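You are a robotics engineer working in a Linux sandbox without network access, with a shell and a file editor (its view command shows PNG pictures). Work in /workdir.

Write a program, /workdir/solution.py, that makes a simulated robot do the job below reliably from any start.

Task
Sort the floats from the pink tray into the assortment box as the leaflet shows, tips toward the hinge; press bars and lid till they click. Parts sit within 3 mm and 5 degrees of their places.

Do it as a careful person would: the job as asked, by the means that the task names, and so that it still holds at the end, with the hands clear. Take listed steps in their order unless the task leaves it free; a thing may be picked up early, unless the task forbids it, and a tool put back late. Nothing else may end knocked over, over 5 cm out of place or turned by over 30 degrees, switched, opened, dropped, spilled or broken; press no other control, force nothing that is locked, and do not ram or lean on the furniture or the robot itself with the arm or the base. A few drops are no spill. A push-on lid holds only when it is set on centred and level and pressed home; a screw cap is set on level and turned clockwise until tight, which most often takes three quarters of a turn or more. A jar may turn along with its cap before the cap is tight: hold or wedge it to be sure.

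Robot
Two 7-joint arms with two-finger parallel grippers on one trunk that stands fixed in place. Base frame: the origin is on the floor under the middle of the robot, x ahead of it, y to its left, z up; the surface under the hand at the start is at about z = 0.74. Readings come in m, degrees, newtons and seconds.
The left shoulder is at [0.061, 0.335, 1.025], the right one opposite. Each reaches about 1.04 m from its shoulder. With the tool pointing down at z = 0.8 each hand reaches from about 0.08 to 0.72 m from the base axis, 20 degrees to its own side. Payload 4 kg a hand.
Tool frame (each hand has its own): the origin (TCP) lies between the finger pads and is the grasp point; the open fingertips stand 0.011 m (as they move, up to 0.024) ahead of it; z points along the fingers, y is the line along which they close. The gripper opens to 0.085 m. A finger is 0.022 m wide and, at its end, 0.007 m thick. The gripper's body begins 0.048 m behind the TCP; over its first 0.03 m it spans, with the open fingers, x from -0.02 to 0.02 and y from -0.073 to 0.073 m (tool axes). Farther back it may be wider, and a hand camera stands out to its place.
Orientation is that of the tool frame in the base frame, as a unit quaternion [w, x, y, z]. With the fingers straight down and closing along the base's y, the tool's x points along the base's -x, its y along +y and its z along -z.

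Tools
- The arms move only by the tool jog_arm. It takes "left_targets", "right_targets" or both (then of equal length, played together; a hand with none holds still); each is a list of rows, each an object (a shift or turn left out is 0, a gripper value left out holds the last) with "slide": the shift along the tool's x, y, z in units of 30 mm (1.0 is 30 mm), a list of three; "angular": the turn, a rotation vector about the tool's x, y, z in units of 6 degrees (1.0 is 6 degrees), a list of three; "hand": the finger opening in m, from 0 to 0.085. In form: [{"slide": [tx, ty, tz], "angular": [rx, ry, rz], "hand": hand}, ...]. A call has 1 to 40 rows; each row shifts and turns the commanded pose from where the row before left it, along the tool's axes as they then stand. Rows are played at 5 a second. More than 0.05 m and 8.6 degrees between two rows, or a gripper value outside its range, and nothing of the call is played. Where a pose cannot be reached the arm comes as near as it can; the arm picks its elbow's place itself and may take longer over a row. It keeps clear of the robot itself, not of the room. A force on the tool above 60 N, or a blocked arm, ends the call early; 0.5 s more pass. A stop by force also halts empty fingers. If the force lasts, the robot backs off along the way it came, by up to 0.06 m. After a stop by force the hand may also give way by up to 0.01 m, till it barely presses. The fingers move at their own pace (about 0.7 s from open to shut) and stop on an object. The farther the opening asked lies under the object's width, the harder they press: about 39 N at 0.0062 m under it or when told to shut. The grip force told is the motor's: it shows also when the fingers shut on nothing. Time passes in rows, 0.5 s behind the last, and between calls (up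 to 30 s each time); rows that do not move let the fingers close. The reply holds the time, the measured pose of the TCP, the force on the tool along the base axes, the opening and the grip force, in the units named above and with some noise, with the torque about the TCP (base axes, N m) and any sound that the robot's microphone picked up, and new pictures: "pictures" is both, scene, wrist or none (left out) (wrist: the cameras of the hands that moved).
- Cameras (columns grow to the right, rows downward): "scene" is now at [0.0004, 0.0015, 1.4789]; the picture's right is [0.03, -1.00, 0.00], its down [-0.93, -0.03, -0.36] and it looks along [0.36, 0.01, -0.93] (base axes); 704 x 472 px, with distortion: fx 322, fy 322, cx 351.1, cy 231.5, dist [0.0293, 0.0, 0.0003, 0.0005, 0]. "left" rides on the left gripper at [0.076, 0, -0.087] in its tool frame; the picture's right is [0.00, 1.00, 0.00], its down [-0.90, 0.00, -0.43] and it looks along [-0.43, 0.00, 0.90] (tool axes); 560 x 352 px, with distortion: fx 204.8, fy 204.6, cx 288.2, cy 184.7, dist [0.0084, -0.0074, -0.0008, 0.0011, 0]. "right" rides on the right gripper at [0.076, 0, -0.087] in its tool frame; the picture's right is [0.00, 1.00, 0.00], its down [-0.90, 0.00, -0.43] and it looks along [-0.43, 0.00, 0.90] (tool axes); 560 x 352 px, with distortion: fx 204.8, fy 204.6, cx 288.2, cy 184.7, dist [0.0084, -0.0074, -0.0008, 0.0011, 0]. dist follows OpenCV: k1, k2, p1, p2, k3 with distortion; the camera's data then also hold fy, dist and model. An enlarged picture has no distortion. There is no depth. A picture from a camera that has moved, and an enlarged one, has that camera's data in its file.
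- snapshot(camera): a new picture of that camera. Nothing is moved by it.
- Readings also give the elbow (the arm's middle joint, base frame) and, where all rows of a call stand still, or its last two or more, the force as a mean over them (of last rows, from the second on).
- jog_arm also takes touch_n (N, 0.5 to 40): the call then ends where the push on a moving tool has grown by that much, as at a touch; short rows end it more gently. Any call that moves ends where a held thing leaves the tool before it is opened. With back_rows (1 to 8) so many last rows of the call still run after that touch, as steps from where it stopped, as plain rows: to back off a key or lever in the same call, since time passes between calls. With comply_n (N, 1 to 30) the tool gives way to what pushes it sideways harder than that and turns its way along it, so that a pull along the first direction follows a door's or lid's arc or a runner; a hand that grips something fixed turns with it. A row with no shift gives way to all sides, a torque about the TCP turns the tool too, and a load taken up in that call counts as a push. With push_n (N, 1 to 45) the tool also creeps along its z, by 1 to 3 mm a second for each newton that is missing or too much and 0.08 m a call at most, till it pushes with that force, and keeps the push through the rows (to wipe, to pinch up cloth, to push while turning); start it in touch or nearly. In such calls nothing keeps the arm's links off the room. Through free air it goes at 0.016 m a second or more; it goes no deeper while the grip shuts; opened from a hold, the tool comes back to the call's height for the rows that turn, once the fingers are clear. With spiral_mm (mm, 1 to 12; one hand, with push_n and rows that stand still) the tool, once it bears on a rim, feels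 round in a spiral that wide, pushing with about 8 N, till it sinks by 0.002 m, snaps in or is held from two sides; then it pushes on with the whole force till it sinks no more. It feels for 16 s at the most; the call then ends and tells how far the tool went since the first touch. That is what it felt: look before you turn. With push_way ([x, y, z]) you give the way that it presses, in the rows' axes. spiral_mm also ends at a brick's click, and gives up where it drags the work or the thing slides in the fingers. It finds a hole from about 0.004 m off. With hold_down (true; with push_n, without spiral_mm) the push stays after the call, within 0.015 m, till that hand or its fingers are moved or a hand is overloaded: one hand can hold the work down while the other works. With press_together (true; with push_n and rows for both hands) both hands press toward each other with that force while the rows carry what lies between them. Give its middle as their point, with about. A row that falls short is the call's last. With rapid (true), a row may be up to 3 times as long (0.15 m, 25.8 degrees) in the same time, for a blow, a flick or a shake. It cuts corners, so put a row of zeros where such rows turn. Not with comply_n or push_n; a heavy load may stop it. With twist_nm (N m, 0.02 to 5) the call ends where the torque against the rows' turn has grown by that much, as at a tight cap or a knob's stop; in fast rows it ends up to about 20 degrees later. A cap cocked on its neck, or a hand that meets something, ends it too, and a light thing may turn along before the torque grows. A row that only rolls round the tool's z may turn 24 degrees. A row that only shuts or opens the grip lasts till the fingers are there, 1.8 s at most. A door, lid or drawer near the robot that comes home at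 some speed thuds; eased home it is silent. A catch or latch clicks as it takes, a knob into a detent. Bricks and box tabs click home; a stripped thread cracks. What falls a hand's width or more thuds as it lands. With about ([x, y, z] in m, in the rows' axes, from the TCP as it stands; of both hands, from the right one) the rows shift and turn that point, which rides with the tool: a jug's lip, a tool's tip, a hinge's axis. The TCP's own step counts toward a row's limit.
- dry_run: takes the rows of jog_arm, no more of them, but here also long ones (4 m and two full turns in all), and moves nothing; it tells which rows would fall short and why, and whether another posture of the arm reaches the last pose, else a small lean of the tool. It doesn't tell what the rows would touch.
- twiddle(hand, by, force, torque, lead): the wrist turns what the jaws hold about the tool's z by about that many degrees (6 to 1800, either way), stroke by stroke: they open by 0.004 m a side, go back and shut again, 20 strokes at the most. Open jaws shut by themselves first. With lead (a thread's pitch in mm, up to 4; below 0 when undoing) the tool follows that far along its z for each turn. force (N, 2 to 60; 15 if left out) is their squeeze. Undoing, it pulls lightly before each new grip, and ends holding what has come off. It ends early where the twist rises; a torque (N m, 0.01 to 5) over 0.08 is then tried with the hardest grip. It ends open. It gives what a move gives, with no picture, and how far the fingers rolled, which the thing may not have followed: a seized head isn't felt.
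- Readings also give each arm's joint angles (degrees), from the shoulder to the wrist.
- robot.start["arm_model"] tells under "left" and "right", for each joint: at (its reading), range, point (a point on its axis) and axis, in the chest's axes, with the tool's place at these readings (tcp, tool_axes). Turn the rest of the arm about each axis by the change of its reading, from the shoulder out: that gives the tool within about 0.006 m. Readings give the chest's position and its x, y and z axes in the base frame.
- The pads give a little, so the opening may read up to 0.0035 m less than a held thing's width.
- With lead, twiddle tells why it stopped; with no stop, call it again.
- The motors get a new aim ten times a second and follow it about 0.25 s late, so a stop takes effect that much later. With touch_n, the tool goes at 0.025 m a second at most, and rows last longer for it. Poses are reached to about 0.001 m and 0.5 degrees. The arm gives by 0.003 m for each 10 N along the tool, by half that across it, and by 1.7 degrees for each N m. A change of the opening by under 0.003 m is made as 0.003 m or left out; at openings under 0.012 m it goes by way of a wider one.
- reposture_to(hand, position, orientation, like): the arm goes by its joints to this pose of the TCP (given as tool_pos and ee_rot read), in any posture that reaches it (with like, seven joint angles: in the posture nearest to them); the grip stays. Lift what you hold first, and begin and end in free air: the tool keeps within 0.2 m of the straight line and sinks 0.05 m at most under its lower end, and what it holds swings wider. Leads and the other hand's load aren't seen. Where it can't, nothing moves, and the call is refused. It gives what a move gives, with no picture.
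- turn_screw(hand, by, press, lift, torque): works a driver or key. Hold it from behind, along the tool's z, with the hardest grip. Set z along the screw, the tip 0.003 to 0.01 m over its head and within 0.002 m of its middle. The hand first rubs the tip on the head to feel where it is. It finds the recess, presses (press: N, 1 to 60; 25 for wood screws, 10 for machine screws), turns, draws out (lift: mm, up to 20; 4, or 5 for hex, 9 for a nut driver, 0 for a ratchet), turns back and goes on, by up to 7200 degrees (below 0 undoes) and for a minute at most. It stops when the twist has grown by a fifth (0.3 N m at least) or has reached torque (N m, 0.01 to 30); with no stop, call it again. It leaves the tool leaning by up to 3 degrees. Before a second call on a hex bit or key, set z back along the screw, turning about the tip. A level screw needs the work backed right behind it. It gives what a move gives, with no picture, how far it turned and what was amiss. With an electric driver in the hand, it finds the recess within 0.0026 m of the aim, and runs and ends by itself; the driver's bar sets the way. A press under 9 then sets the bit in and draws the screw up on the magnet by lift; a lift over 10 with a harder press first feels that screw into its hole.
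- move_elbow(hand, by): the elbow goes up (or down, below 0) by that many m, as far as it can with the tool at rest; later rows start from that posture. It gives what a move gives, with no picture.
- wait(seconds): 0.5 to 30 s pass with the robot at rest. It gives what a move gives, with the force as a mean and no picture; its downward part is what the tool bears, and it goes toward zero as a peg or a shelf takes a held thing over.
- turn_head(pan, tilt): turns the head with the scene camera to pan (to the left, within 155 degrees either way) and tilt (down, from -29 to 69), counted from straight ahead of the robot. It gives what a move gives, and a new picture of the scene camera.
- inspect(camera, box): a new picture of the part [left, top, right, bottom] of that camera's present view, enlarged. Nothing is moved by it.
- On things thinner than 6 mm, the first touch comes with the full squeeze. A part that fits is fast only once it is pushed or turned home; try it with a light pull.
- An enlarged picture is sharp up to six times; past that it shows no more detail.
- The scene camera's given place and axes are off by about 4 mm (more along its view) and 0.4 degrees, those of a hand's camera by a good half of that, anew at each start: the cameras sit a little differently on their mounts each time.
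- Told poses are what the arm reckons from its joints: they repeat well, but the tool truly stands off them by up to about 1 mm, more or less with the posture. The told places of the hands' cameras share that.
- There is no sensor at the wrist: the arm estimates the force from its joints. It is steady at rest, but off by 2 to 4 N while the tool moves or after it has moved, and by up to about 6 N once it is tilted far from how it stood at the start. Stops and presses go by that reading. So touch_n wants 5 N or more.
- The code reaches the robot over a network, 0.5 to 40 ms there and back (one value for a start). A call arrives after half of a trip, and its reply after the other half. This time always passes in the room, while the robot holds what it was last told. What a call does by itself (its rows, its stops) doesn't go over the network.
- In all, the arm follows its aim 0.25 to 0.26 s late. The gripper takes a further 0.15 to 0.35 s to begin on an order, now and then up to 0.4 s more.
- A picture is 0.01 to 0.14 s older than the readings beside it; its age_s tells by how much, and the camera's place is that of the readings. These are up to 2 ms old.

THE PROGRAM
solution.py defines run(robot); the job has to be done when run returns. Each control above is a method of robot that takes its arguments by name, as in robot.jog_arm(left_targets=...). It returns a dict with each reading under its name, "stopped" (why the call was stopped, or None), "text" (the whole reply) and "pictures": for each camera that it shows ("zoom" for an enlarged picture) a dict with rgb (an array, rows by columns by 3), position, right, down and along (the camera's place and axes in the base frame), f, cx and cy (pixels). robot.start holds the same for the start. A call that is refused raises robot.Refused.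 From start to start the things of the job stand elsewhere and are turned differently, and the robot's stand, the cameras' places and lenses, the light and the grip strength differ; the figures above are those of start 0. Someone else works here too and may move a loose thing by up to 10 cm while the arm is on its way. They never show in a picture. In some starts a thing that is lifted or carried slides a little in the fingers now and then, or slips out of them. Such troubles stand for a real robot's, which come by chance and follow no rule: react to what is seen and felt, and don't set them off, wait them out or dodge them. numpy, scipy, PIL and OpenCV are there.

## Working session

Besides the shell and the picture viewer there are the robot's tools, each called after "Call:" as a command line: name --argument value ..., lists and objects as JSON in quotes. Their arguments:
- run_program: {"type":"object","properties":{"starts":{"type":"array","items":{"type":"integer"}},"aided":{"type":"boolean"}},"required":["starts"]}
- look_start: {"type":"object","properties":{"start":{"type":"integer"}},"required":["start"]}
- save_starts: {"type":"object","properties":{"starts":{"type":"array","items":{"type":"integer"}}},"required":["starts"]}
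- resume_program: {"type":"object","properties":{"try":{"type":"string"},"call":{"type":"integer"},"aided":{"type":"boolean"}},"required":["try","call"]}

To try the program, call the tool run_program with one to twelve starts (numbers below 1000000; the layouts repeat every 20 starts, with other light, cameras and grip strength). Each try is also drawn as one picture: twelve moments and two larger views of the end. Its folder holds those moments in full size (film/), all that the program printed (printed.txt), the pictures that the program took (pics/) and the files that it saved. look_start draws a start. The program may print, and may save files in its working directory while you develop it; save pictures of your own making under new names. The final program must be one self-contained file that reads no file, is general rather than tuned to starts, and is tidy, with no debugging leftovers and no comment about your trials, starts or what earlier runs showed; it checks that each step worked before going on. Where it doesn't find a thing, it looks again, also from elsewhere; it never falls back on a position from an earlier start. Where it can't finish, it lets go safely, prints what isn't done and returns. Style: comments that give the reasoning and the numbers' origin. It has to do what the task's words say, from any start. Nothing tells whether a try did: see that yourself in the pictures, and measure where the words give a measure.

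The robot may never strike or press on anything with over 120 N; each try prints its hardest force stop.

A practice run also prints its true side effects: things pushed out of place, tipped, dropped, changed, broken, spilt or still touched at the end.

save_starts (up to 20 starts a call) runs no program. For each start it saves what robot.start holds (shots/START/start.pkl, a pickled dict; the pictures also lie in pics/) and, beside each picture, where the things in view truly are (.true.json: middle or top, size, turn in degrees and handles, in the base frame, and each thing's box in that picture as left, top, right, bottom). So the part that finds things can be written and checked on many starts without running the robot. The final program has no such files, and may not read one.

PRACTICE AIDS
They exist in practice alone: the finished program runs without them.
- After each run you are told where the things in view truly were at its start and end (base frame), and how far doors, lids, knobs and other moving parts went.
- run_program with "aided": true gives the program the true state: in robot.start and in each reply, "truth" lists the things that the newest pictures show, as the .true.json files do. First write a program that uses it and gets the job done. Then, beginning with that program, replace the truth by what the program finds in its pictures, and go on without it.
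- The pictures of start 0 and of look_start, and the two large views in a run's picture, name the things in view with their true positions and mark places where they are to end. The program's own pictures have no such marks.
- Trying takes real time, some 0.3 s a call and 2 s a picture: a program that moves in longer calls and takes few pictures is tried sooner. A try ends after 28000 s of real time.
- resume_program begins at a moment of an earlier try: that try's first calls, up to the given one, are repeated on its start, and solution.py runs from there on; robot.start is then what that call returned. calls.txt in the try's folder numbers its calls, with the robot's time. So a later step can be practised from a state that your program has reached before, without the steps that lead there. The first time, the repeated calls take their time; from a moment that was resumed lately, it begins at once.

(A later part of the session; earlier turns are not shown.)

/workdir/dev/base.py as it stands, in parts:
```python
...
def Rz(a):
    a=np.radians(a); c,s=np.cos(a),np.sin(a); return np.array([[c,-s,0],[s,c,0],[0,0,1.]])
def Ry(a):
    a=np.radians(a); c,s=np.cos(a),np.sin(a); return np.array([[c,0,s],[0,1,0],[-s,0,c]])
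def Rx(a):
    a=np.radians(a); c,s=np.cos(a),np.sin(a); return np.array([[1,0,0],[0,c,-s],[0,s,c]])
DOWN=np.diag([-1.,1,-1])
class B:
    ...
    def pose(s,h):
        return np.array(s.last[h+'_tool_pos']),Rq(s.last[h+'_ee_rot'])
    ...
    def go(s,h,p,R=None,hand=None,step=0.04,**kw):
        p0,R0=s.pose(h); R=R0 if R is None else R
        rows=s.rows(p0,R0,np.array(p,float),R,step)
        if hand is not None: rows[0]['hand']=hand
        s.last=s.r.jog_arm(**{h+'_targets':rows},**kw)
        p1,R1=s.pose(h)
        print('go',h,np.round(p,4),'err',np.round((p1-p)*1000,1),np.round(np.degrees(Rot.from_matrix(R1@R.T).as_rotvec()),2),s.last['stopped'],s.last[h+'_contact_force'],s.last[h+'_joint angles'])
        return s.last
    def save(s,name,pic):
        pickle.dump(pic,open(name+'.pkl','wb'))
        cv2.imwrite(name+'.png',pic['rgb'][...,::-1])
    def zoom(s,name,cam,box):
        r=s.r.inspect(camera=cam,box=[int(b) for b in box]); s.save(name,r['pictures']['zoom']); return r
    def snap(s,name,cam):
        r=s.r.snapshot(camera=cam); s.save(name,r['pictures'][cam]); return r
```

Call:
run_program --starts '[6]' --aided true

```text
start 6: the program ran to its end; ended at 8 s after 13 calls; force stops 0; side effects: none; picture: runs/003_start6/film.png
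truly, at the start (base frame, m): assortment box middle [0.439, 0.011, 0.757], turned -7.0 degrees; big wooden float middle [0.517, 0.226, 0.751], turned -12.0 degrees; big wooden float middle [0.527, 0.335, 0.751], turned 7.0 degrees; big wooden float middle [0.344, 0.243, 0.751], turned -175.0 degrees; big pink float middle [0.521, 0.281, 0.75], turned 165.0 degrees; big pink float middle [0.533, 0.39, 0.75], turned -12.0 degrees; big pink float middle [0.351, 0.297, 0.75], turned 1.0 degrees; big lime float middle [0.447, 0.398, 0.751], turned 172.0 degrees; big lime float middle [0.356, 0.352, 0.751], turned 172.0 degrees; big lime float middle [0.36, 0.407, 0.751], turned -21.0 degrees; big orange float middle [0.439, 0.344, 0.753], turned -9.0 degrees; big orange float middle [0.429, 0.235, 0.753], turned -19.0 degrees; big orange float middle [0.452, 0.282, 0.753], turned -48.0 degrees; long divider middle [0.422, -0.145, 0.761], turned 0.0 degrees; short divider middle [0.422, -0.185, 0.761], turned 0.0 degrees; keeper bar middle [0.519, -0.433, 0.746], turned -32.0 degrees
truly, at the end (base frame, m): assortment box middle [0.439, 0.011, 0.757], turned -7.0 degrees; big wooden float middle [0.517, 0.226, 0.751], turned -12.0 degrees; big wooden float middle [0.527, 0.335, 0.751], turned 7.0 degrees; big wooden float middle [0.344, 0.243, 0.751], turned -175.0 degrees; big pink float middle [0.521, 0.281, 0.75], turned 165.0 degrees; big pink float middle [0.533, 0.39, 0.75], turned -12.0 degrees; big pink float middle [0.351, 0.297, 0.75], turned 1.0 degrees; big lime float middle [0.447, 0.398, 0.751], turned 172.0 degrees; big lime float middle [0.356, 0.352, 0.751], turned 172.0 degrees; big lime float middle [0.36, 0.407, 0.751], turned -21.0 degrees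; big orange float middle [0.439, 0.344, 0.753], turned -9.0 degrees; big orange float middle [0.429, 0.235, 0.753], turned -19.0 degrees; big orange float middle [0.452, 0.282, 0.753], turned -48.0 degrees; long divider middle [0.422, -0.145, 0.761], turned 0.0 degrees; short divider middle [0.422, -0.185, 0.761], turned 0.0 degrees; keeper bar middle [0.519, -0.433, 0.746], turned -32.0 degrees
': array([0.4924, 0.0009, 0.8704]), 'along': array([ 0.8704, -0.0014, -0.4924]), 'f': 795.9, 'cx': -172.4, 'cy': 57.0, 'age_s': 0.047, 'rgb': (350, 560, 3)}
[{'name': 'assortment box', 'centre': [0.439, 0.011, 0.757], 'size': [0.237, 0.178, 0.034], 'yaw': -7.0, 'tilt': 0, 'foot_top_z': [0.74, 0.774]}, {'name': 'big wooden float', 'centre': [0.517, 0.226, 0.751], 'size': [0.065, 0.015, 0.015], 'yaw': -12.0, 'tilt': 4, 'foot_top_z': [0.742, 0.761]}, {'name': 'big wooden float', 'centre': [0.527, 0.335, 0.751], 'size': [0.065, 0.015, 0.015], 'yaw': 7.0, 'tilt': 4, 'foot_top_z': [0.742, 0.761]}, {'name': 'big wooden float', 'centre': [0.344, 0.243, 0.751], 'size': [0.065, 0.015, 0.015], 'yaw': -175.0, 'tilt': 4, 'foot_top_z': [0.742, 0.761]}, {'name': 'big pink float', 'centre': [0.521, 0.281, 0.75], 'size': [0.064, 0.012, 0.012], 'yaw': 165.0, 'tilt': 0, 'foot_top_z': [0.744, 0.757]}, {'name': 'big pink float', 'centre': [0.533, 0.39, 0.75], 'size': [0.064, 0.012, 0.012], 'yaw': -12.0, 'tilt': 0, 'foot_top_z': [0.744, 0.757]}, {'name': 'big pink float', 'centre': [0.351, 0.297, 0.75], 'size': [0.064, 0.012, 0.012], 'yaw': 1.0, 'tilt': 0, 'foot_top_z': [0.744, 0.757]}, {'name': 'big lime float', 'centre': [0.447, 0.398, 0.751], 'size': [0.051, 0.013, 0.013], 'yaw': 172.0, 'tilt': 4, 'foot_top_z': [0.743, 0.759]}, {'name': 'big lime float', 'centre': [0.356, 0.352, 0.751], 'size': [0.051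, 0.013, 0.013], 'yaw': 172.0, 'tilt': 4, 'foot_top_z': [0.743, 0.759]}, {'name': 'big lime float', 'centre': [0.36, 0.407, 0.751], 'size': [0.051, 0.013, 0.013], 'yaw': -21.0, 'tilt': 4, 'foot_top_z': [0.743, 0.759]}, {'name': 'big orange float', 'centre': [0.439, 0.344, 0.753], 'size': [0.046, 0.017, 0.017], 'yaw': -9.0, 'tilt': 7, 'foot_top_z': [0.742, 0.764]}, {'name': 'big orange float', 'centre': [0.429, 0.235, 0.753], 'size': [0.046, 0.017, 0.017], 'yaw': -19.0, 'tilt': 7, 'foot_top_z': [0.742, 0.764]}, {'name': 'big orange float', 'centre': [0.452, 0.282, 0.753], 'size': [0.046, 0.017, 0.017], 'yaw': -48.0, 'tilt': 7, 'foot_top_z': [0.742, 0.764]}, {'name': 'long divider', 'centre': [0.422, -0.145, 0.761], 'size': [0.229, 0.003, 0.027], 'yaw': 0.0, 'tilt': 0, 'foot_top_z': [0.748, 0.775]}, {'name': 'short divider', 'centre': [0.422, -0.185, 0.761], 'size': [0.169, 0.003, 0.027], 'yaw': 0.0, 'tilt': 0, 'foot_top_z': [0.748, 0.775]}, {'name': 'keeper bar', 'centre': [0.519, -0.433, 0.746], 'size': [0.1, 0.012, 0.012], 'yaw': -32.0, 'tilt': 0, 'foot_top_z': [0.74, 0.752]}]
```

```bash
cd /workdir; ls -R runs/003_start6 | head -80; head -c 3000 runs/003_start6/printed.txt; cat runs/003_start6/calls.txt | cut -c1-200
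```

```text
runs/003_start6:
calls.txt
film
film.png
pics
printed.txt
sc.pkl
sc.png
solution.py
w0.pkl
w0.png
z00.pkl
z00.png
z01.pkl
z01.png
z02.pkl
z02.png
z10.pkl
z10.png
z11.pkl
z11.png
z12.pkl
z12.png
z20.pkl
z20.png
z21.pkl
z21.png
z22.pkl
z22.png

runs/003_start6/film:
00_0s.png
01_0s.png
02_0s.png
03_5s.png
04_5s.png
05_5s.png
06_5s.png
07_5s.png
08_5s.png
09_8s.png
10_8s.png
11_8s.png

runs/003_start6/pics:
000_left.json
000_left.png
000_right.json
000_right.png
000_scene.json
000_scene.png
002_scene.json
002_scene.png
004_right.json
004_right.png
005_zoom.json
005_zoom.png
006_zoom.json
006_zoom.png
007_zoom.json
007_zoom.png
008_zoom.json
008_zoom.png
009_zoom.json
009_zoom.png
010_zoom.json
010_zoom.png
011_zoom.json
011_zoom.png
012_zoom.json
012_zoom.png
013_zoom.json
013_zoom.png
[{'name': 'assortment box', 'centre': [0.439, 0.011, 0.757], 'size': [0.237, 0.178, 0.034], 'yaw': -7.0, 'tilt': 0, 'foot_top_z': [0.74, 0.774]}, {'name': 'big wooden float', 'centre': [0.517, 0.226, 0.751], 'size': [0.065, 0.015, 0.015], 'yaw': -12.0, 'tilt': 4, 'foot_top_z': [0.742, 0.761]}, {'name': 'big wooden float', 'centre': [0.527, 0.335, 0.751], 'size': [0.065, 0.015, 0.015], 'yaw': 7.0, 'tilt': 4, 'foot_top_z': [0.742, 0.761]}, {'name': 'big wooden float', 'centre': [0.344, 0.243, 0.751], 'size': [0.065, 0.015, 0.015], 'yaw': -175.0, 'tilt': 4, 'foot_top_z': [0.742, 0.761]}, {'name': 'big pink float', 'centre': [0.521, 0.281, 0.75], 'size': [0.064, 0.012, 0.012], 'yaw': 165.0, 'tilt': 0, 'foot_top_z': [0.744, 0.757]}, {'name': 'big pink float', 'centre': [0.533, 0.39, 0.75], 'size': [0.064, 0.012, 0.012], 'yaw': -12.0, 'tilt': 0, 'foot_top_z': [0.744, 0.757]}, {'name': 'big pink float', 'centre': [0.351, 0.297, 0.75], 'size': [0.064, 0.012, 0.012], 'yaw': 1.0, 'tilt': 0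, 'foot_top_z': [0.744, 0.757]}, {'name': 'big lime float', 'centre': [0.447, 0.398, 0.751], 'size': [0.051, 0.013, 0.013], 'yaw': 172.0, 'tilt': 4, 'foot_top_z': [0.743, 0.759]}, {'name': 'big lime float', 'centre': [0.356, 0.352, 0.751], 'size': [0.051, 0.013, 0.013], 'yaw': 172.0, 'tilt': 4, 'foot_top_z': [0.743, 0.759]}, {'name': 'big lime float', 'centre': [0.36, 0.407, 0.751], 'size': [0.051, 0.013, 0.013], 'yaw': -21.0, 'tilt': 4, 'foot_top_z': [0.743, 0.759]}, {'name': 'big orange float', 'centre': [0.439, 0.344, 0.753], 'size': [0.046, 0.017, 0.017], 'yaw': -9.0, 'tilt': 7, 'foot_top_z': [0.742, 0.764]}, {'name': 'big orange float', 'centre': [0.429, 0.235, 0.753], 'size': [0.046, 0.017, 0.017], 'yaw': -19.0, 'tilt': 7, 'foot_top_z': [0.742, 0.764]}, {'name': 'big orange float', 'centre': [0.452, 0.282, 0.753], 'size': [0.046, 0.017, 0.017], 'yaw': -48.0, 'tilt': 7, 'foot_top_z': [0.742, 0.764]}, {'name': 'long divider', 'centre': [0.422, -0.145, 0.761], 'size': [0.229, 0.003, 0.027], 'yaw': 0.0, 'tilt': 0, 'foot_top_z': [0.748, 0.775]}, {'name': 'short divider', 'centre': [0.422, -0.185, 0.761], 'size': [0.169, 0.003, 0.027], 'yaw': 0.0, 'tilt': 0, 'foot_top_z': [0.748, 0.775]}, {'name': 'keeper bar', 'centre': [0.519, -0.433, 0.746], 'size': [0.1, 0.012, 0.012], 'yaw': -32.0, 'tilt': 0, 'foot_top_z': [0.74, 0.752]}]
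go right [ 0.35 -0.35  1.05] err [ 0.1  0.4 -0.2] [0. 0. 0.] None [-1.4, 1.6, 0.8] [-89.4, 7.7, -91.8, 105.9, 8.0, 74.5, 175.4]
t: 4.8
left_tool_pos: [0.4463, 0.311, 1.0884]
left_ee_rot: [0.001, 0.0, 1.0, 0.0]
left_contact_force: [-0.4, -0.6, -0.5]
left_ft_torque: [0.07, -0.05, -0.01]
left_width: 0.0852
left_finger_force: 0.1
left_joint angles: [-47.7, 39.7, -96.7, 85.7, 39.8, 97.5, 135.3]
left_elbow: [0.228, 0.534, 1.353]
right_tool_pos: [0.3503, -0.3494, 1.05]
right_ee_rot: [0.0, 0.0, 1.0, 0.0]
right_contact_force: [-1.3, 1.8, 0.9]
right_ft_torque: [-0.1, -0.1, 0.08]
right_width: 0.0852
right_finger_force: 0.1
right_joint angles: [-89.2, 7.6, -91.1 3.6 s jog_arm
2 4.8 s turn_head
3 7.9 s jog_arm
4 7.9 s snapshot
5 8.0 s inspect
6 8.0 s inspect
7 8.0 s inspect
8 8.1 s inspect
9 8.1 s inspect
10 8.2 s inspect
11 8.2 s inspect
12 8.2 s inspect
13 8.3 s inspect
```

View /workdir/runs/003_start6/w0.png

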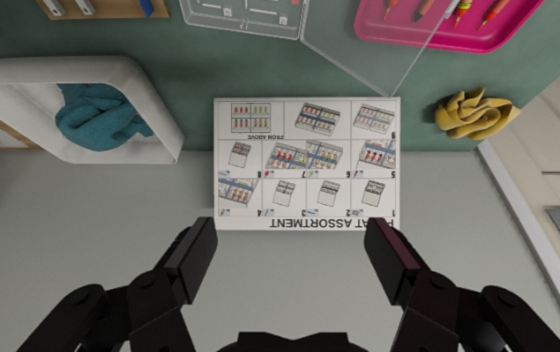

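View /workdir/runs/003_start6/film.png

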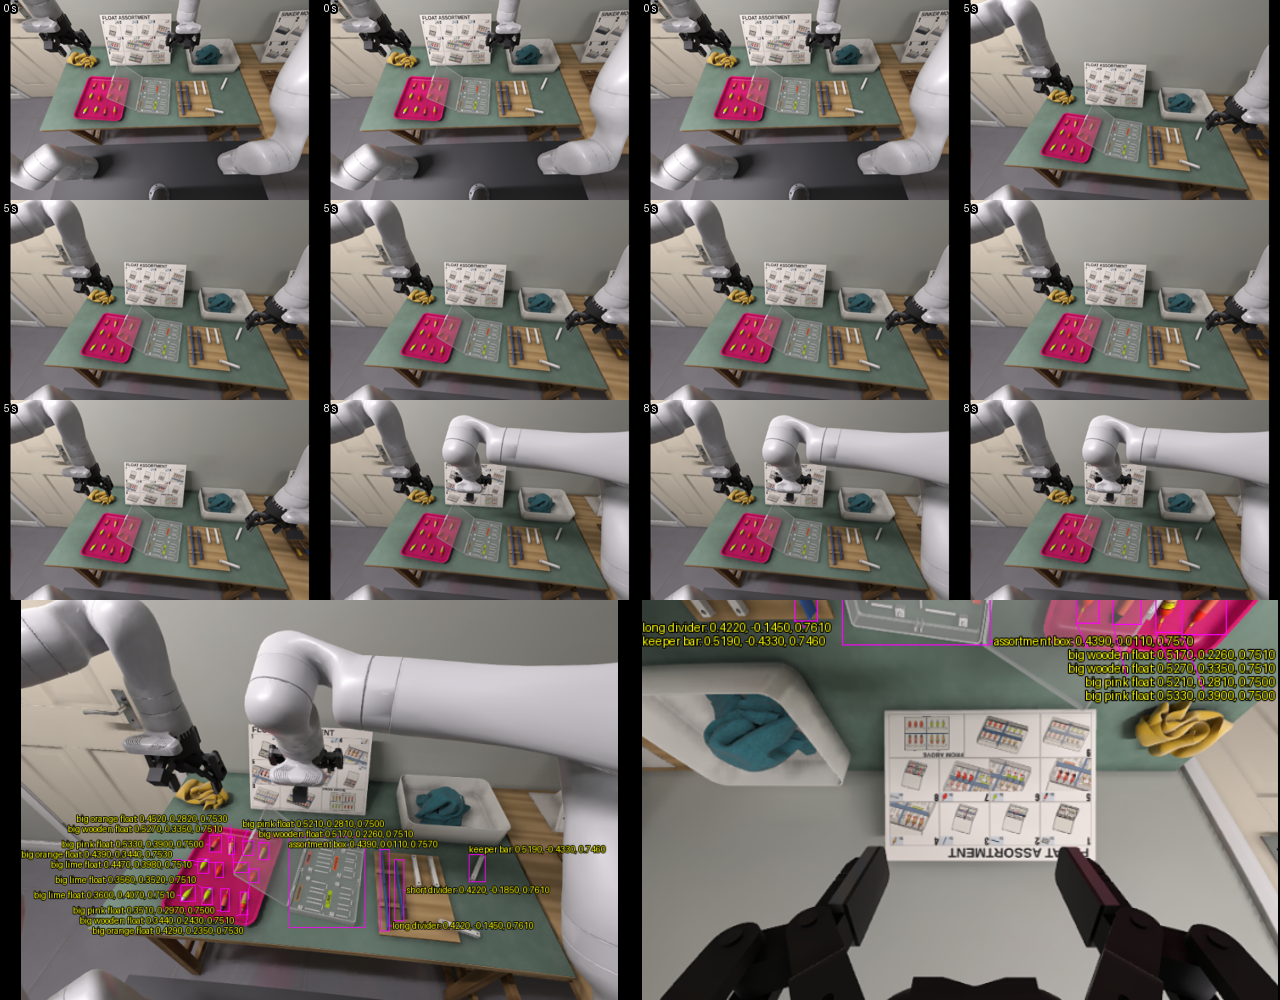

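```bash
cd /workdir; cat dev/base.py > solution.py; cat >> solution.py <<'E'
def run(robot):
    b=B(robot)
    b.go('left',[0.35,0.5,1.1],DOWN)
    b.go('right',[0.50,0.07,1.12],Ry(-35)@DOWN)
    for i in range(3):
        for j in range(3):
            r=b.zoom(f'z{i}{j}','right',[210+j*64,96+i*42,210+j*64+70,96+i*42+44])
    # box, camera looking straight down
    R=Ry(25.5)@DOWN
    def cam_at(c,R): return np.array(c)-R@np.array([0.076,0,-0.087])
    b.go('right',cam_at([0.44,-0.0,1.1],R),R)
    b.go('right',cam_at([0.45,-0.0,0.97],R),R)
    b.snap('box','right')
    for i in range(3):
        for j in range(2):
            r=b.zoom(f'b{i}{j}','right',[180+j*105,50+i*80,180+j*105+140,50+i*80+88])
    b.go('right',cam_at([0.43,-0.2,0.95],R),R)
    b.snap('rack','right')
    b.zoom('rackz','right',[100,30,500,300])
    R2=Rz(90)@Ry(-20)@DOWN
    b.go('right',cam_at([0.42,-0.36,0.96],R2),R2)
    b.snap('rack2','right')
    b.zoom('rack2z','right',[160,90,420,250])
    b.go('right',cam_at([0.43,-0.2,0.96],R2),R2)
    b.snap('box2','right')
    b.zoom('box2z','right',[160,90,420,250])
    b.go('left',cam_at([0.45,0.4,1.05],R),R)
    b.snap('tray','left')
    b.zoom('trayz','left',[120,80,400,256])
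E
```

```text
(no output)
```

Call:
run_program --starts '[6]'

```text
start 6: the program ran to its end; ended at 19 s after 32 calls; force stops 0; side effects: none; picture: runs/004_start6/film.png
truly, at the start (base frame, m): assortment box middle [0.439, 0.011, 0.757], turned -7.0 degrees; big wooden float middle [0.517, 0.226, 0.751], turned -12.0 degrees; big wooden float middle [0.527, 0.335, 0.751], turned 7.0 degrees; big wooden float middle [0.344, 0.243, 0.751], turned -175.0 degrees; big pink float middle [0.521, 0.281, 0.75], turned 165.0 degrees; big pink float middle [0.533, 0.39, 0.75], turned -12.0 degrees; big pink float middle [0.351, 0.297, 0.75], turned 1.0 degrees; big lime float middle [0.447, 0.398, 0.751], turned 172.0 degrees; big lime float middle [0.356, 0.352, 0.751], turned 172.0 degrees; big lime float middle [0.36, 0.407, 0.751], turned -21.0 degrees; big orange float middle [0.439, 0.344, 0.753], turned -9.0 degrees; big orange float middle [0.429, 0.235, 0.753], turned -19.0 degrees; big orange float middle [0.452, 0.282, 0.753], turned -48.0 degrees; long divider middle [0.422, -0.145, 0.761], turned 0.0 degrees; short divider middle [0.422, -0.185, 0.761], turned 0.0 degrees; keeper bar middle [0.519, -0.433, 0.746], turned -32.0 degrees
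truly, at the end (base frame, m): assortment box middle [0.439, 0.011, 0.757], turned -7.0 degrees; big wooden float middle [0.517, 0.226, 0.751], turned -12.0 degrees; big wooden float middle [0.527, 0.335, 0.751], turned 7.0 degrees; big wooden float middle [0.344, 0.243, 0.751], turned -175.0 degrees; big pink float middle [0.521, 0.281, 0.75], turned 165.0 degrees; big pink float middle [0.533, 0.39, 0.75], turned -12.0 degrees; big pink float middle [0.351, 0.297, 0.75], turned 1.0 degrees; big lime float middle [0.447, 0.398, 0.751], turned 172.0 degrees; big lime float middle [0.356, 0.352, 0.751], turned 172.0 degrees; big lime float middle [0.36, 0.407, 0.751], turned -21.0 degrees; big orange float middle [0.439, 0.344, 0.753], turned -9.0 degrees; big orange float middle [0.429, 0.235, 0.753], turned -19.0 degrees; big orange float middle [0.452, 0.282, 0.753], turned -48.0 degrees; long divider middle [0.422, -0.145, 0.761], turned 0.0 degrees; short divider middle [0.422, -0.185, 0.761], turned 0.0 degrees; keeper bar middle [0.519, -0.433, 0.746], turned -32.0 degrees
go left [0.35 0.5  1.1 ] err [ 0.4 -0.1 -0.6] [0. 0. 0.] None [0.8, 0.3, -3.6] [-83.2, 47.2, -114.9, 91.9, 44.0, 106.5, 154.3]
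go right [0.5  0.07 1.12] err [ 0.2 -1.  -0.3] [-0.04  0.2  -0.25] None [-0.6, -0.2, 1.4] [41.2, 25.5, -25.0, 72.7, 43.8, 71.3, 107.3]
go right [ 0.4711 -0.      0.9888] err [0.9 1.  0.5] [0.3  0.04 0.28] None [-0.5, 0.2, 1.2] [20.2, 54.1, -34.6, 43.2, 9.3, 106.6, 134.8]
go right [ 0.4811 -0.      0.8588] err [ 0.4 -0.4 -1. ] [-0.27  0.15 -0.17] None [-2.1, 0.4, 1.5] [18.5, 61.4, -33.1, 53.3, 12.2, 90.9, 136.6]
go right [ 0.4611 -0.2     0.8388] err [-0.3 -0.6  0.6] [ 0.05 -0.21  0.22] None [-0.7, -0.3, 0.6] [-4.2, 51.1, -32.8, 81.7, 15.6, 77.5, 150.2]
go right [ 0.42   -0.2588  0.9042] err [ 1.9  6.7 -5.1] [-3.11  2.94 -7.8 ] None [-0.6, 0.2, 1.5] [-31.6, 97.9, -135.3, 114.6, 74.6, 117.4, 175.3]
go right [ 0.43   -0.0988  0.9042] err [-0.4 -0.8 -0.8] [0.12 0.08 0.01] None [-0.5, -0.9, 1.6] [-17.6, 90.2, -122.7, 109.7, 79.8, 100.6, 175.4]
go left [0.4811 0.4    0.9388] err [ 0.3 -0.2 -0.9] [-0.05  0.63 -0.22] None [-0.6, -3.2, -1.0] [-37.2, 62.2, -76.4, 71.7, 45.9, 109.5, 147.9]
```

```bash
cd /workdir; cat > dev/stitch.py <<'E'
import cv2,numpy as np,pickle
d='runs/004_start6/'
S=8
out=np.zeros((130*S,196*S,3),np.uint8)
for i in range(3):
  for j in range(3):
    p=pickle.load(open(d+f'z{i}{j}.pkl','rb'))
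    print(p['f'],p['cx'],p['cy'],p['rgb'].shape)
    k=204.8*S/p['f']
    M=np.array([[k,0,-p['cx']*k+(282-210)*S],[0,k,-p['cy']*k+(184-96)*S]])
    w=cv2.warpAffine(p['rgb'],M,out.shape[1::-1],flags=cv2.INTER_CUBIC)
    m=cv2.warpAffine(np.ones(p['rgb'].shape[:2],np.float32),M,out.shape[1::-1])>0.999
    out[m]=w[m]
cv2.imwrite('pics/leaflet.png',out[::-1,::-1,::-1])
E
python3 dev/stitch.py
```

```text
1631.8 623.9 706.2 (350, 560, 3)
1628.5 115.1 704.8 (350, 560, 3)
1628.5 -391.8 704.1 (350, 560, 3)
1625.3 622.9 370.8 (350, 560, 3)
1628.5 114.7 371.6 (350, 560, 3)
1628.5 -392.4 370.9 (350, 560, 3)
1628.5 623.6 37.0 (350, 560, 3)
1628.5 114.7 37.0 (350, 560, 3)
1628.5 -392.4 37.0 (350, 560, 3)
```

View /workdir/pics/leaflet.png

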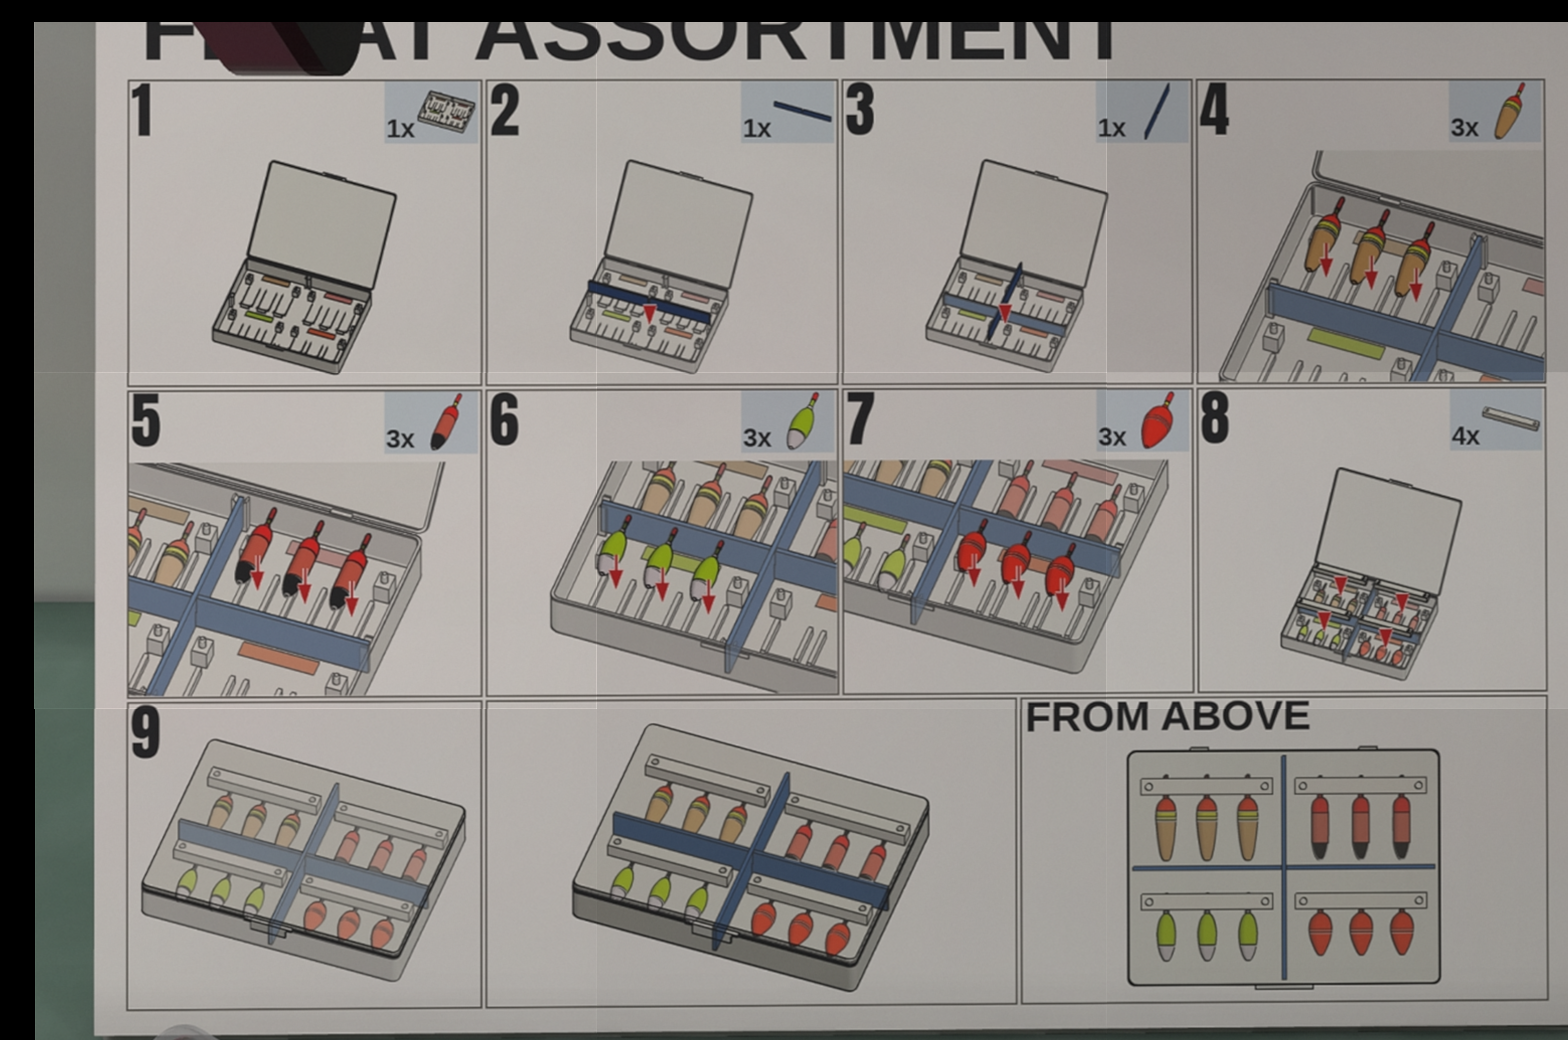

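```bash
cd /workdir; cat > dev/mo.py <<'E'
import sys,cv2,numpy as np
# usage: mo.py out cols scale files...
out,cols,sc=sys.argv[1],int(sys.argv[2]),float(sys.argv[3])
ims=[cv2.imread(f) for f in sys.argv[4:]]
h=max(i.shape[0] for i in ims);w=max(i.shape[1] for i in ims)
o=[]
for f,i in zip(sys.argv[4:],ims):
    c=np.zeros((h,w,3),np.uint8);c[:i.shape[0],:i.shape[1]]=i
    c=cv2.resize(c,None,fx=sc,fy=sc,interpolation=cv2.INTER_CUBIC if sc>1 else cv2.INTER_AREA)
    cv2.putText(c,'/'.join(f.split('/')[-2:])[:-4],(3,12),0,0.45,(0,255,255),1)
    o.append(c)
while len(o)%cols:o.append(o[0]*0)
cv2.imwrite(out,np.vstack([np.hstack(o[r:r+cols]) for r in range(0,len(o),cols)]))
E
d=runs/004_start6; python3 dev/mo.py pics/a.png 2 1.3 $d/box.png $d/box2z.png $d/rackz.png $d/rack2z.png $d/tray.png $d/trayz.png;  python3 dev/mo.py pics/b.png 2 1.2 $d/b??.png
```

```text
(no output)
```

View /workdir/pics/a.png

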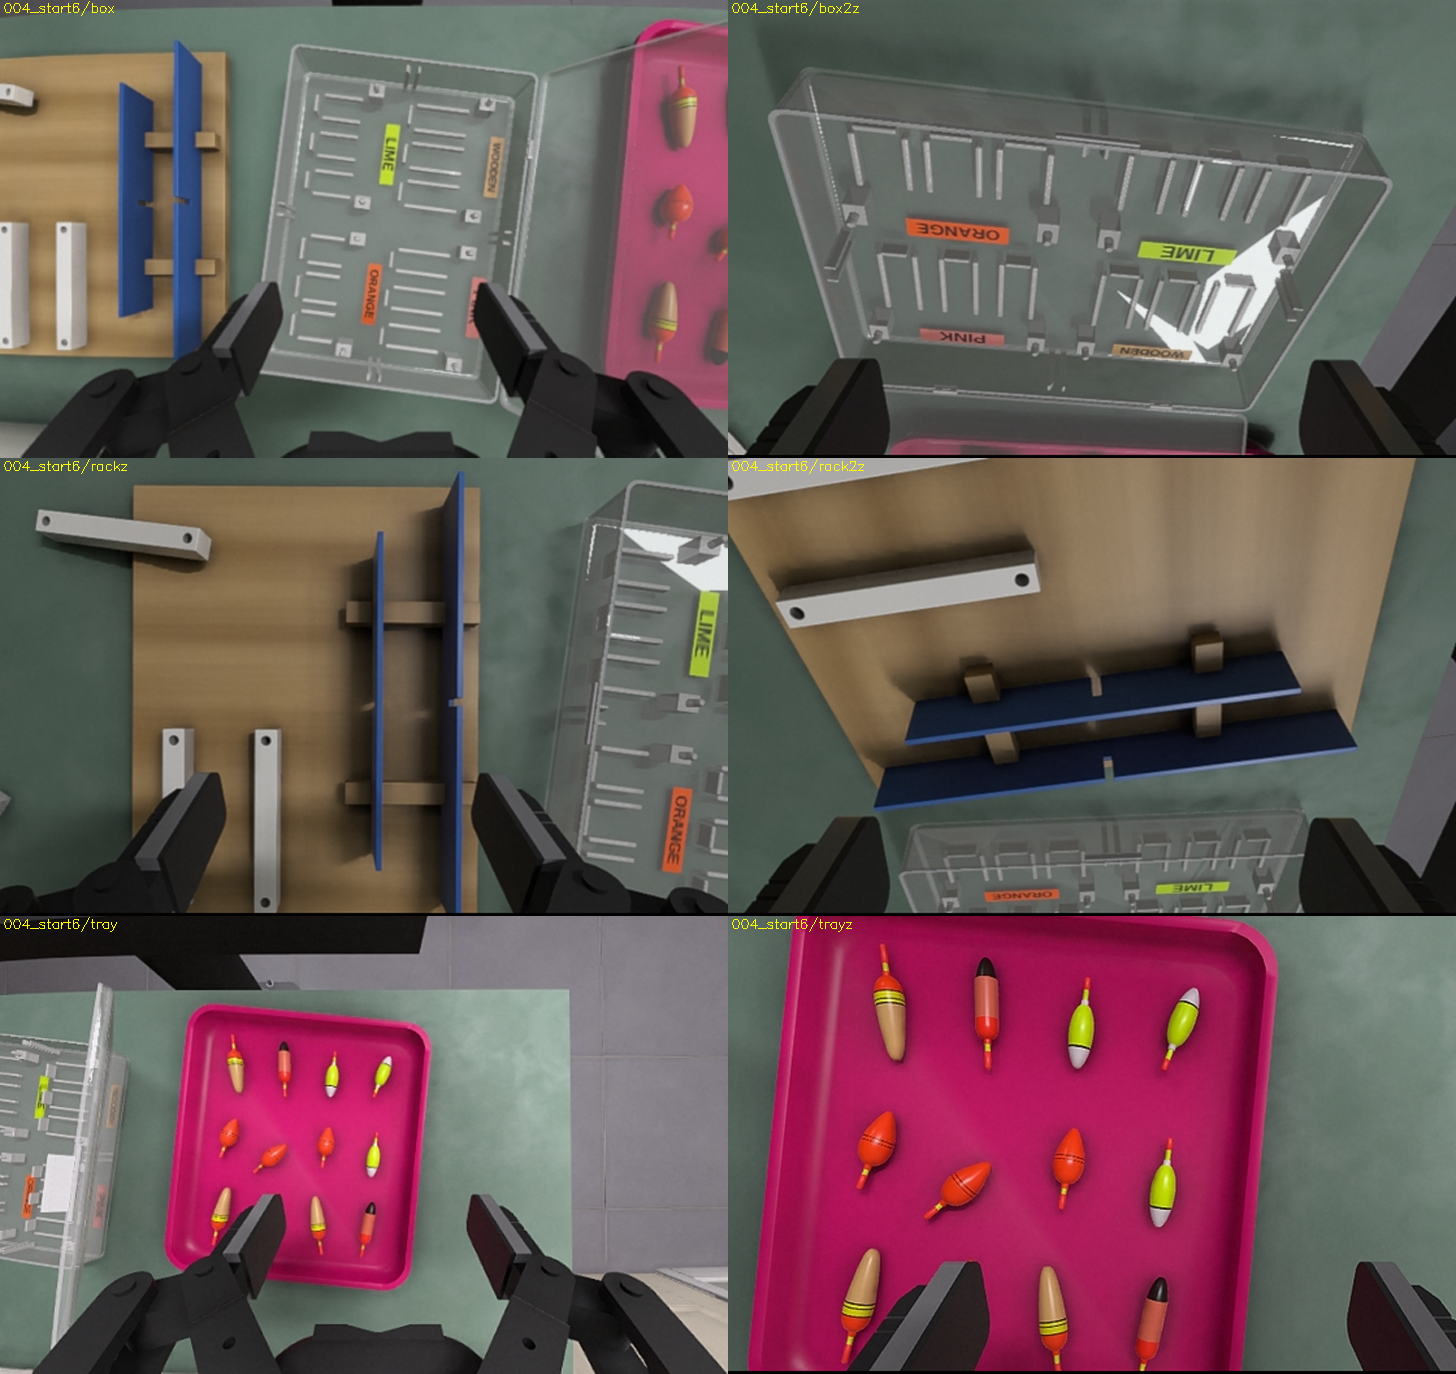

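View /workdir/pics/b.png

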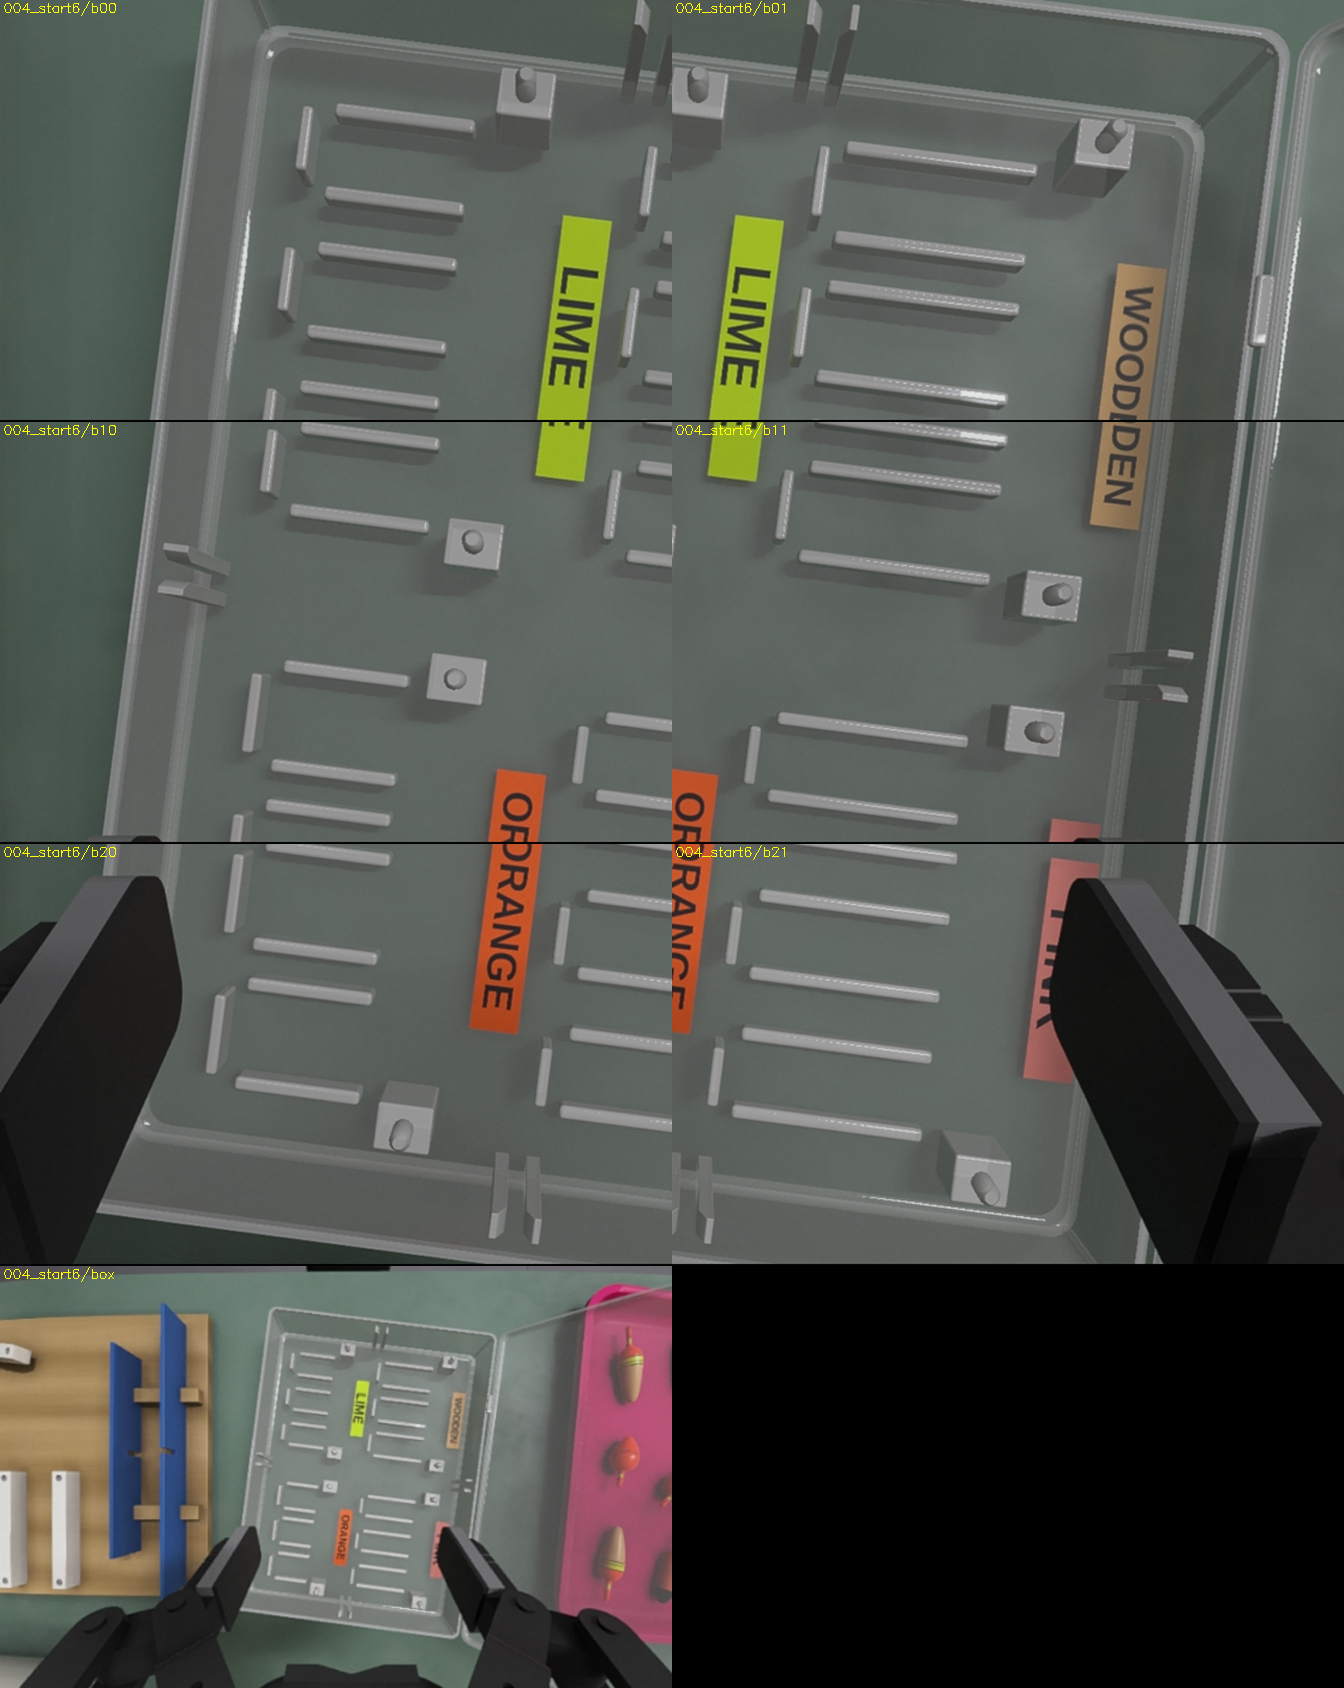

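```bash
cd /workdir; cat >> dev/base.py <<'E'

from scipy.optimize import least_squares
def rotv(v): return cv2.Rodrigues(np.asarray(v,float))[0]
class Kin:
    def __init__(s,start,h):
        m=start['arm_model'][h]; C=np.array(start['chest axes']).T; c=np.array(start['chest position'])
        s.at=np.array(m['at']); s.rng=np.array(m['range']); s.pt=np.array(m['point'])@C.T+c; s.ax=np.array(m['axis'])@C.T
        s.tcp=C@m['tcp']+c; s.R=C@np.array(m['tool_axes']).T; s.h=h
    def fk(s,q):
        R=np.eye(3);t=np.zeros(3);P=[];A=[]
        for i in range(7):
            P.append(R@s.pt[i]+t);A.append(R@s.ax[i])
            r=rotv(s.ax[i]*np.radians(q[i]-s.at[i]))
            t=t+R@(s.pt[i]-r@s.pt[i]);R=R@r
        p=R@s.tcp+t;P=np.array(P);A=np.array(A)
        return p,R@s.R,np.vstack([np.cross(A,p-P).T,A.T]),P
    def ik(s,p,R,q3):
        d=p-s.pt[0]
        q=np.array([np.degrees(np.arctan2(d[1],d[0]))*s.ax[0][2],40,q3,80,0,60,0.])
        _,R0,J,_=s.fk(q); D=R0.T@R
        q[6]=np.degrees(np.arctan2(D[1,0]-D[0,1],D[0,0]+D[1,1]))*np.sign(J[3:,6]@R0[:,2])
        free=[0,1,3,4,5,6]
        for it in range(60):
            p0,R0,J,_=s.fk(q)
            e=np.r_[p-p0,Rot.from_matrix(R@R0.T).as_rotvec()]
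            if np.abs(e).max()<1e-4:
                return (q+180)%360-180
            J=J[:,free]
            dq=np.degrees(np.linalg.solve(J.T@J+1e-4*np.eye(6),J.T@e))
            q[free]+=dq*min(1,25/np.abs(dq).max())
        return None
    def best(s,p,R):
        out=[]
        for q3 in (0,-15,15,-30,30,-50,50):
            q=s.ik(np.array(p),R,q3)
            if q is None: continue
            m=np.minimum(q-s.rng[:,0],s.rng[:,1]-q)
            if m.min()<1: continue
            out.append((abs(q3)*0.3+np.maximum(0,25-m).sum(),q))
        return min(out,key=lambda a:a[0])[1] if out else None
def quat(R):
    x,y,z,w=Rot.from_matrix(R).as_quat(); return [float(w),float(x),float(y),float(z)]
def repo(s,h,p,R,pr=True):
    k=Kin(s.r.start,h); q=k.best(p,R)
    if q is None: print('no ik',p); return False
    t=s.last['t']
    try: s.last=s.r.reposture_to(hand=h,position=[float(a) for a in p],orientation=quat(R),like=q.tolist())
    except s.r.Refused as e: print('refused',e); return False
    p1,R1=s.pose(h)
    if pr: print('repo',h,np.round(p,3),'dt %.1f'%(s.last['t']-t),'err',np.round((p1-p)*1000,1),np.round(np.degrees(Rot.from_matrix(R1@R.T).as_rotvec()),2),s.last['stopped'],np.round(q),s.last[h+'_joint angles'])
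    return True
B.repo=repo
def cam_at(c,R): return np.array(c)-R@np.array([0.076,0,-0.087])
def look_pose(target,R,d):
    al=R@np.array([-0.43,0,0.903]); dn=R@np.array([-0.903,0,-0.43])
    v=al-0.15*dn; v/=np.linalg.norm(v)
    return cam_at(np.array(target)-d*v,R)
E
cat dev/base.py > solution.py; cat >> solution.py <<'E'
def run(robot):
    b=B(robot)
    c=np.array([0.377,0.094,0.742])
    b.repo('left',[0.3,0.55,1.05],Rz(-20)@DOWN)
    for h in ['right','left']:
        n=0
        for yaw,pitch,roll,d in [(0,0,0,.24),(-60,0,0,.24),(-120,0,0,.28),(-90,30,0,.25),(0,30,0,.25),(0,30,0,.19),(0,0,0,.18),(0,10,25,.24),(0,10,-25,.24),(90,30,0,.25),(90,0,0,.25),(180,30,0,.25),(0,30,0,.33)]:
            R=Rz(yaw)@Rx(roll)@Ry(pitch)@DOWN
            p=look_pose(c,R,d)
            if not b.repo(h,[p[0],p[1],max(p[2],0.95)],R): continue
            b.last=robot.wait(seconds=1); print('  after wait',np.round((b.pose(h)[0]-[p[0],p[1],max(p[2],0.95)])*1000,1))
            b.go(h,p,R)
            b.last=robot.wait(seconds=1); print('  after wait',np.round((b.pose(h)[0]-p)*1000,1))
            for nm,r in (('s',robot.snapshot(camera=h)),('z',robot.inspect(camera=h,box=[120,50,440,251]))):
                pic=list(r['pictures'].values())[0]; pic['tool']=b.pose(h); pic['width']=b.last[h+'_width']
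                if n==0: print(r.keys(),r['text'])
                b.save(f'{h}{n:02d}{nm}',pic)
            n+=1
            b.go(h,[p[0],p[1],max(p[2],0.95)],R)
        b.repo('right',[0.3,-0.5,1.05],Rz(20)@DOWN)
    print('\n'*5+'.'*3000)
E
```

```text
(no output)
```

Call:
run_program --starts '[0]'

```text
start 0: the program ran to its end; ended at 285 s after 164 calls; force stops 0; side effects: none; picture: runs/005_start0/film.png
truly, at the start (base frame, m): assortment box middle [0.377, 0.094, 0.757], turned -88.0 degrees; big wooden float middle [0.523, 0.282, 0.751], turned -7.0 degrees; big wooden float middle [0.523, 0.393, 0.751], turned 13.0 degrees; big wooden float middle [0.351, 0.282, 0.751], turned -169.0 degrees; big pink float middle [0.523, 0.338, 0.75], turned 170.0 degrees; big pink float middle [0.523, 0.447, 0.75], turned -7.0 degrees; big pink float middle [0.351, 0.338, 0.75], turned 7.0 degrees; big lime float middle [0.438, 0.447, 0.751], turned 177.0 degrees; big lime float middle [0.352, 0.392, 0.751], turned 178.0 degrees; big lime float middle [0.35, 0.448, 0.751], turned -16.0 degrees; big orange float middle [0.435, 0.393, 0.753], turned -3.0 degrees; big orange float middle [0.435, 0.283, 0.753], turned -13.0 degrees; big orange float middle [0.435, 0.337, 0.753], turned 14.0 degrees; long divider middle [0.422, -0.095, 0.761], turned 0.0 degrees; short divider middle [0.422, -0.135, 0.761], turned 0.0 degrees; keeper bar middle [0.4, -0.334, 0.746], turned -176.0 degrees
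truly, at the end (base frame, m): assortment box middle [0.377, 0.094, 0.757], turned -88.0 degrees; big wooden float middle [0.523, 0.282, 0.751], turned -7.0 degrees; big wooden float middle [0.523, 0.393, 0.751], turned 13.0 degrees; big wooden float middle [0.351, 0.282, 0.751], turned -169.0 degrees; big pink float middle [0.523, 0.338, 0.75], turned 170.0 degrees; big pink float middle [0.523, 0.447, 0.75], turned -7.0 degrees; big pink float middle [0.351, 0.338, 0.75], turned 7.0 degrees; big lime float middle [0.438, 0.447, 0.751], turned 177.0 degrees; big lime float middle [0.352, 0.392, 0.751], turned 178.0 degrees; big lime float middle [0.35, 0.448, 0.751], turned -16.0 degrees; big orange float middle [0.435, 0.393, 0.753], turned -3.0 degrees; big orange float middle [0.435, 0.283, 0.753], turned -13.0 degrees; big orange float middle [0.435, 0.337, 0.753], turned 14.0 degrees; long divider middle [0.422, -0.095, 0.761], turned 0.0 degrees; short divider middle [0.422, -0.135, 0.761], turned 0.0 degrees; keeper bar middle [0.4, -0.334, 0.746], turned -176.0 degrees
.....................................................................................................................................................................................................................................................................................................................................................................................................................................................................................................................................................................................................................................................................................................................................................................................................................................................................................................................................................................................................................................................................................................................................................................................................................................................................................................................................................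..............................................................................................................................................................................................................................................................................................................................................................................................................................................................................................................................................................................................................................................................................................................................................................................................................................................................................................................................................................................................................................................................................................................................................................................................................................................
```

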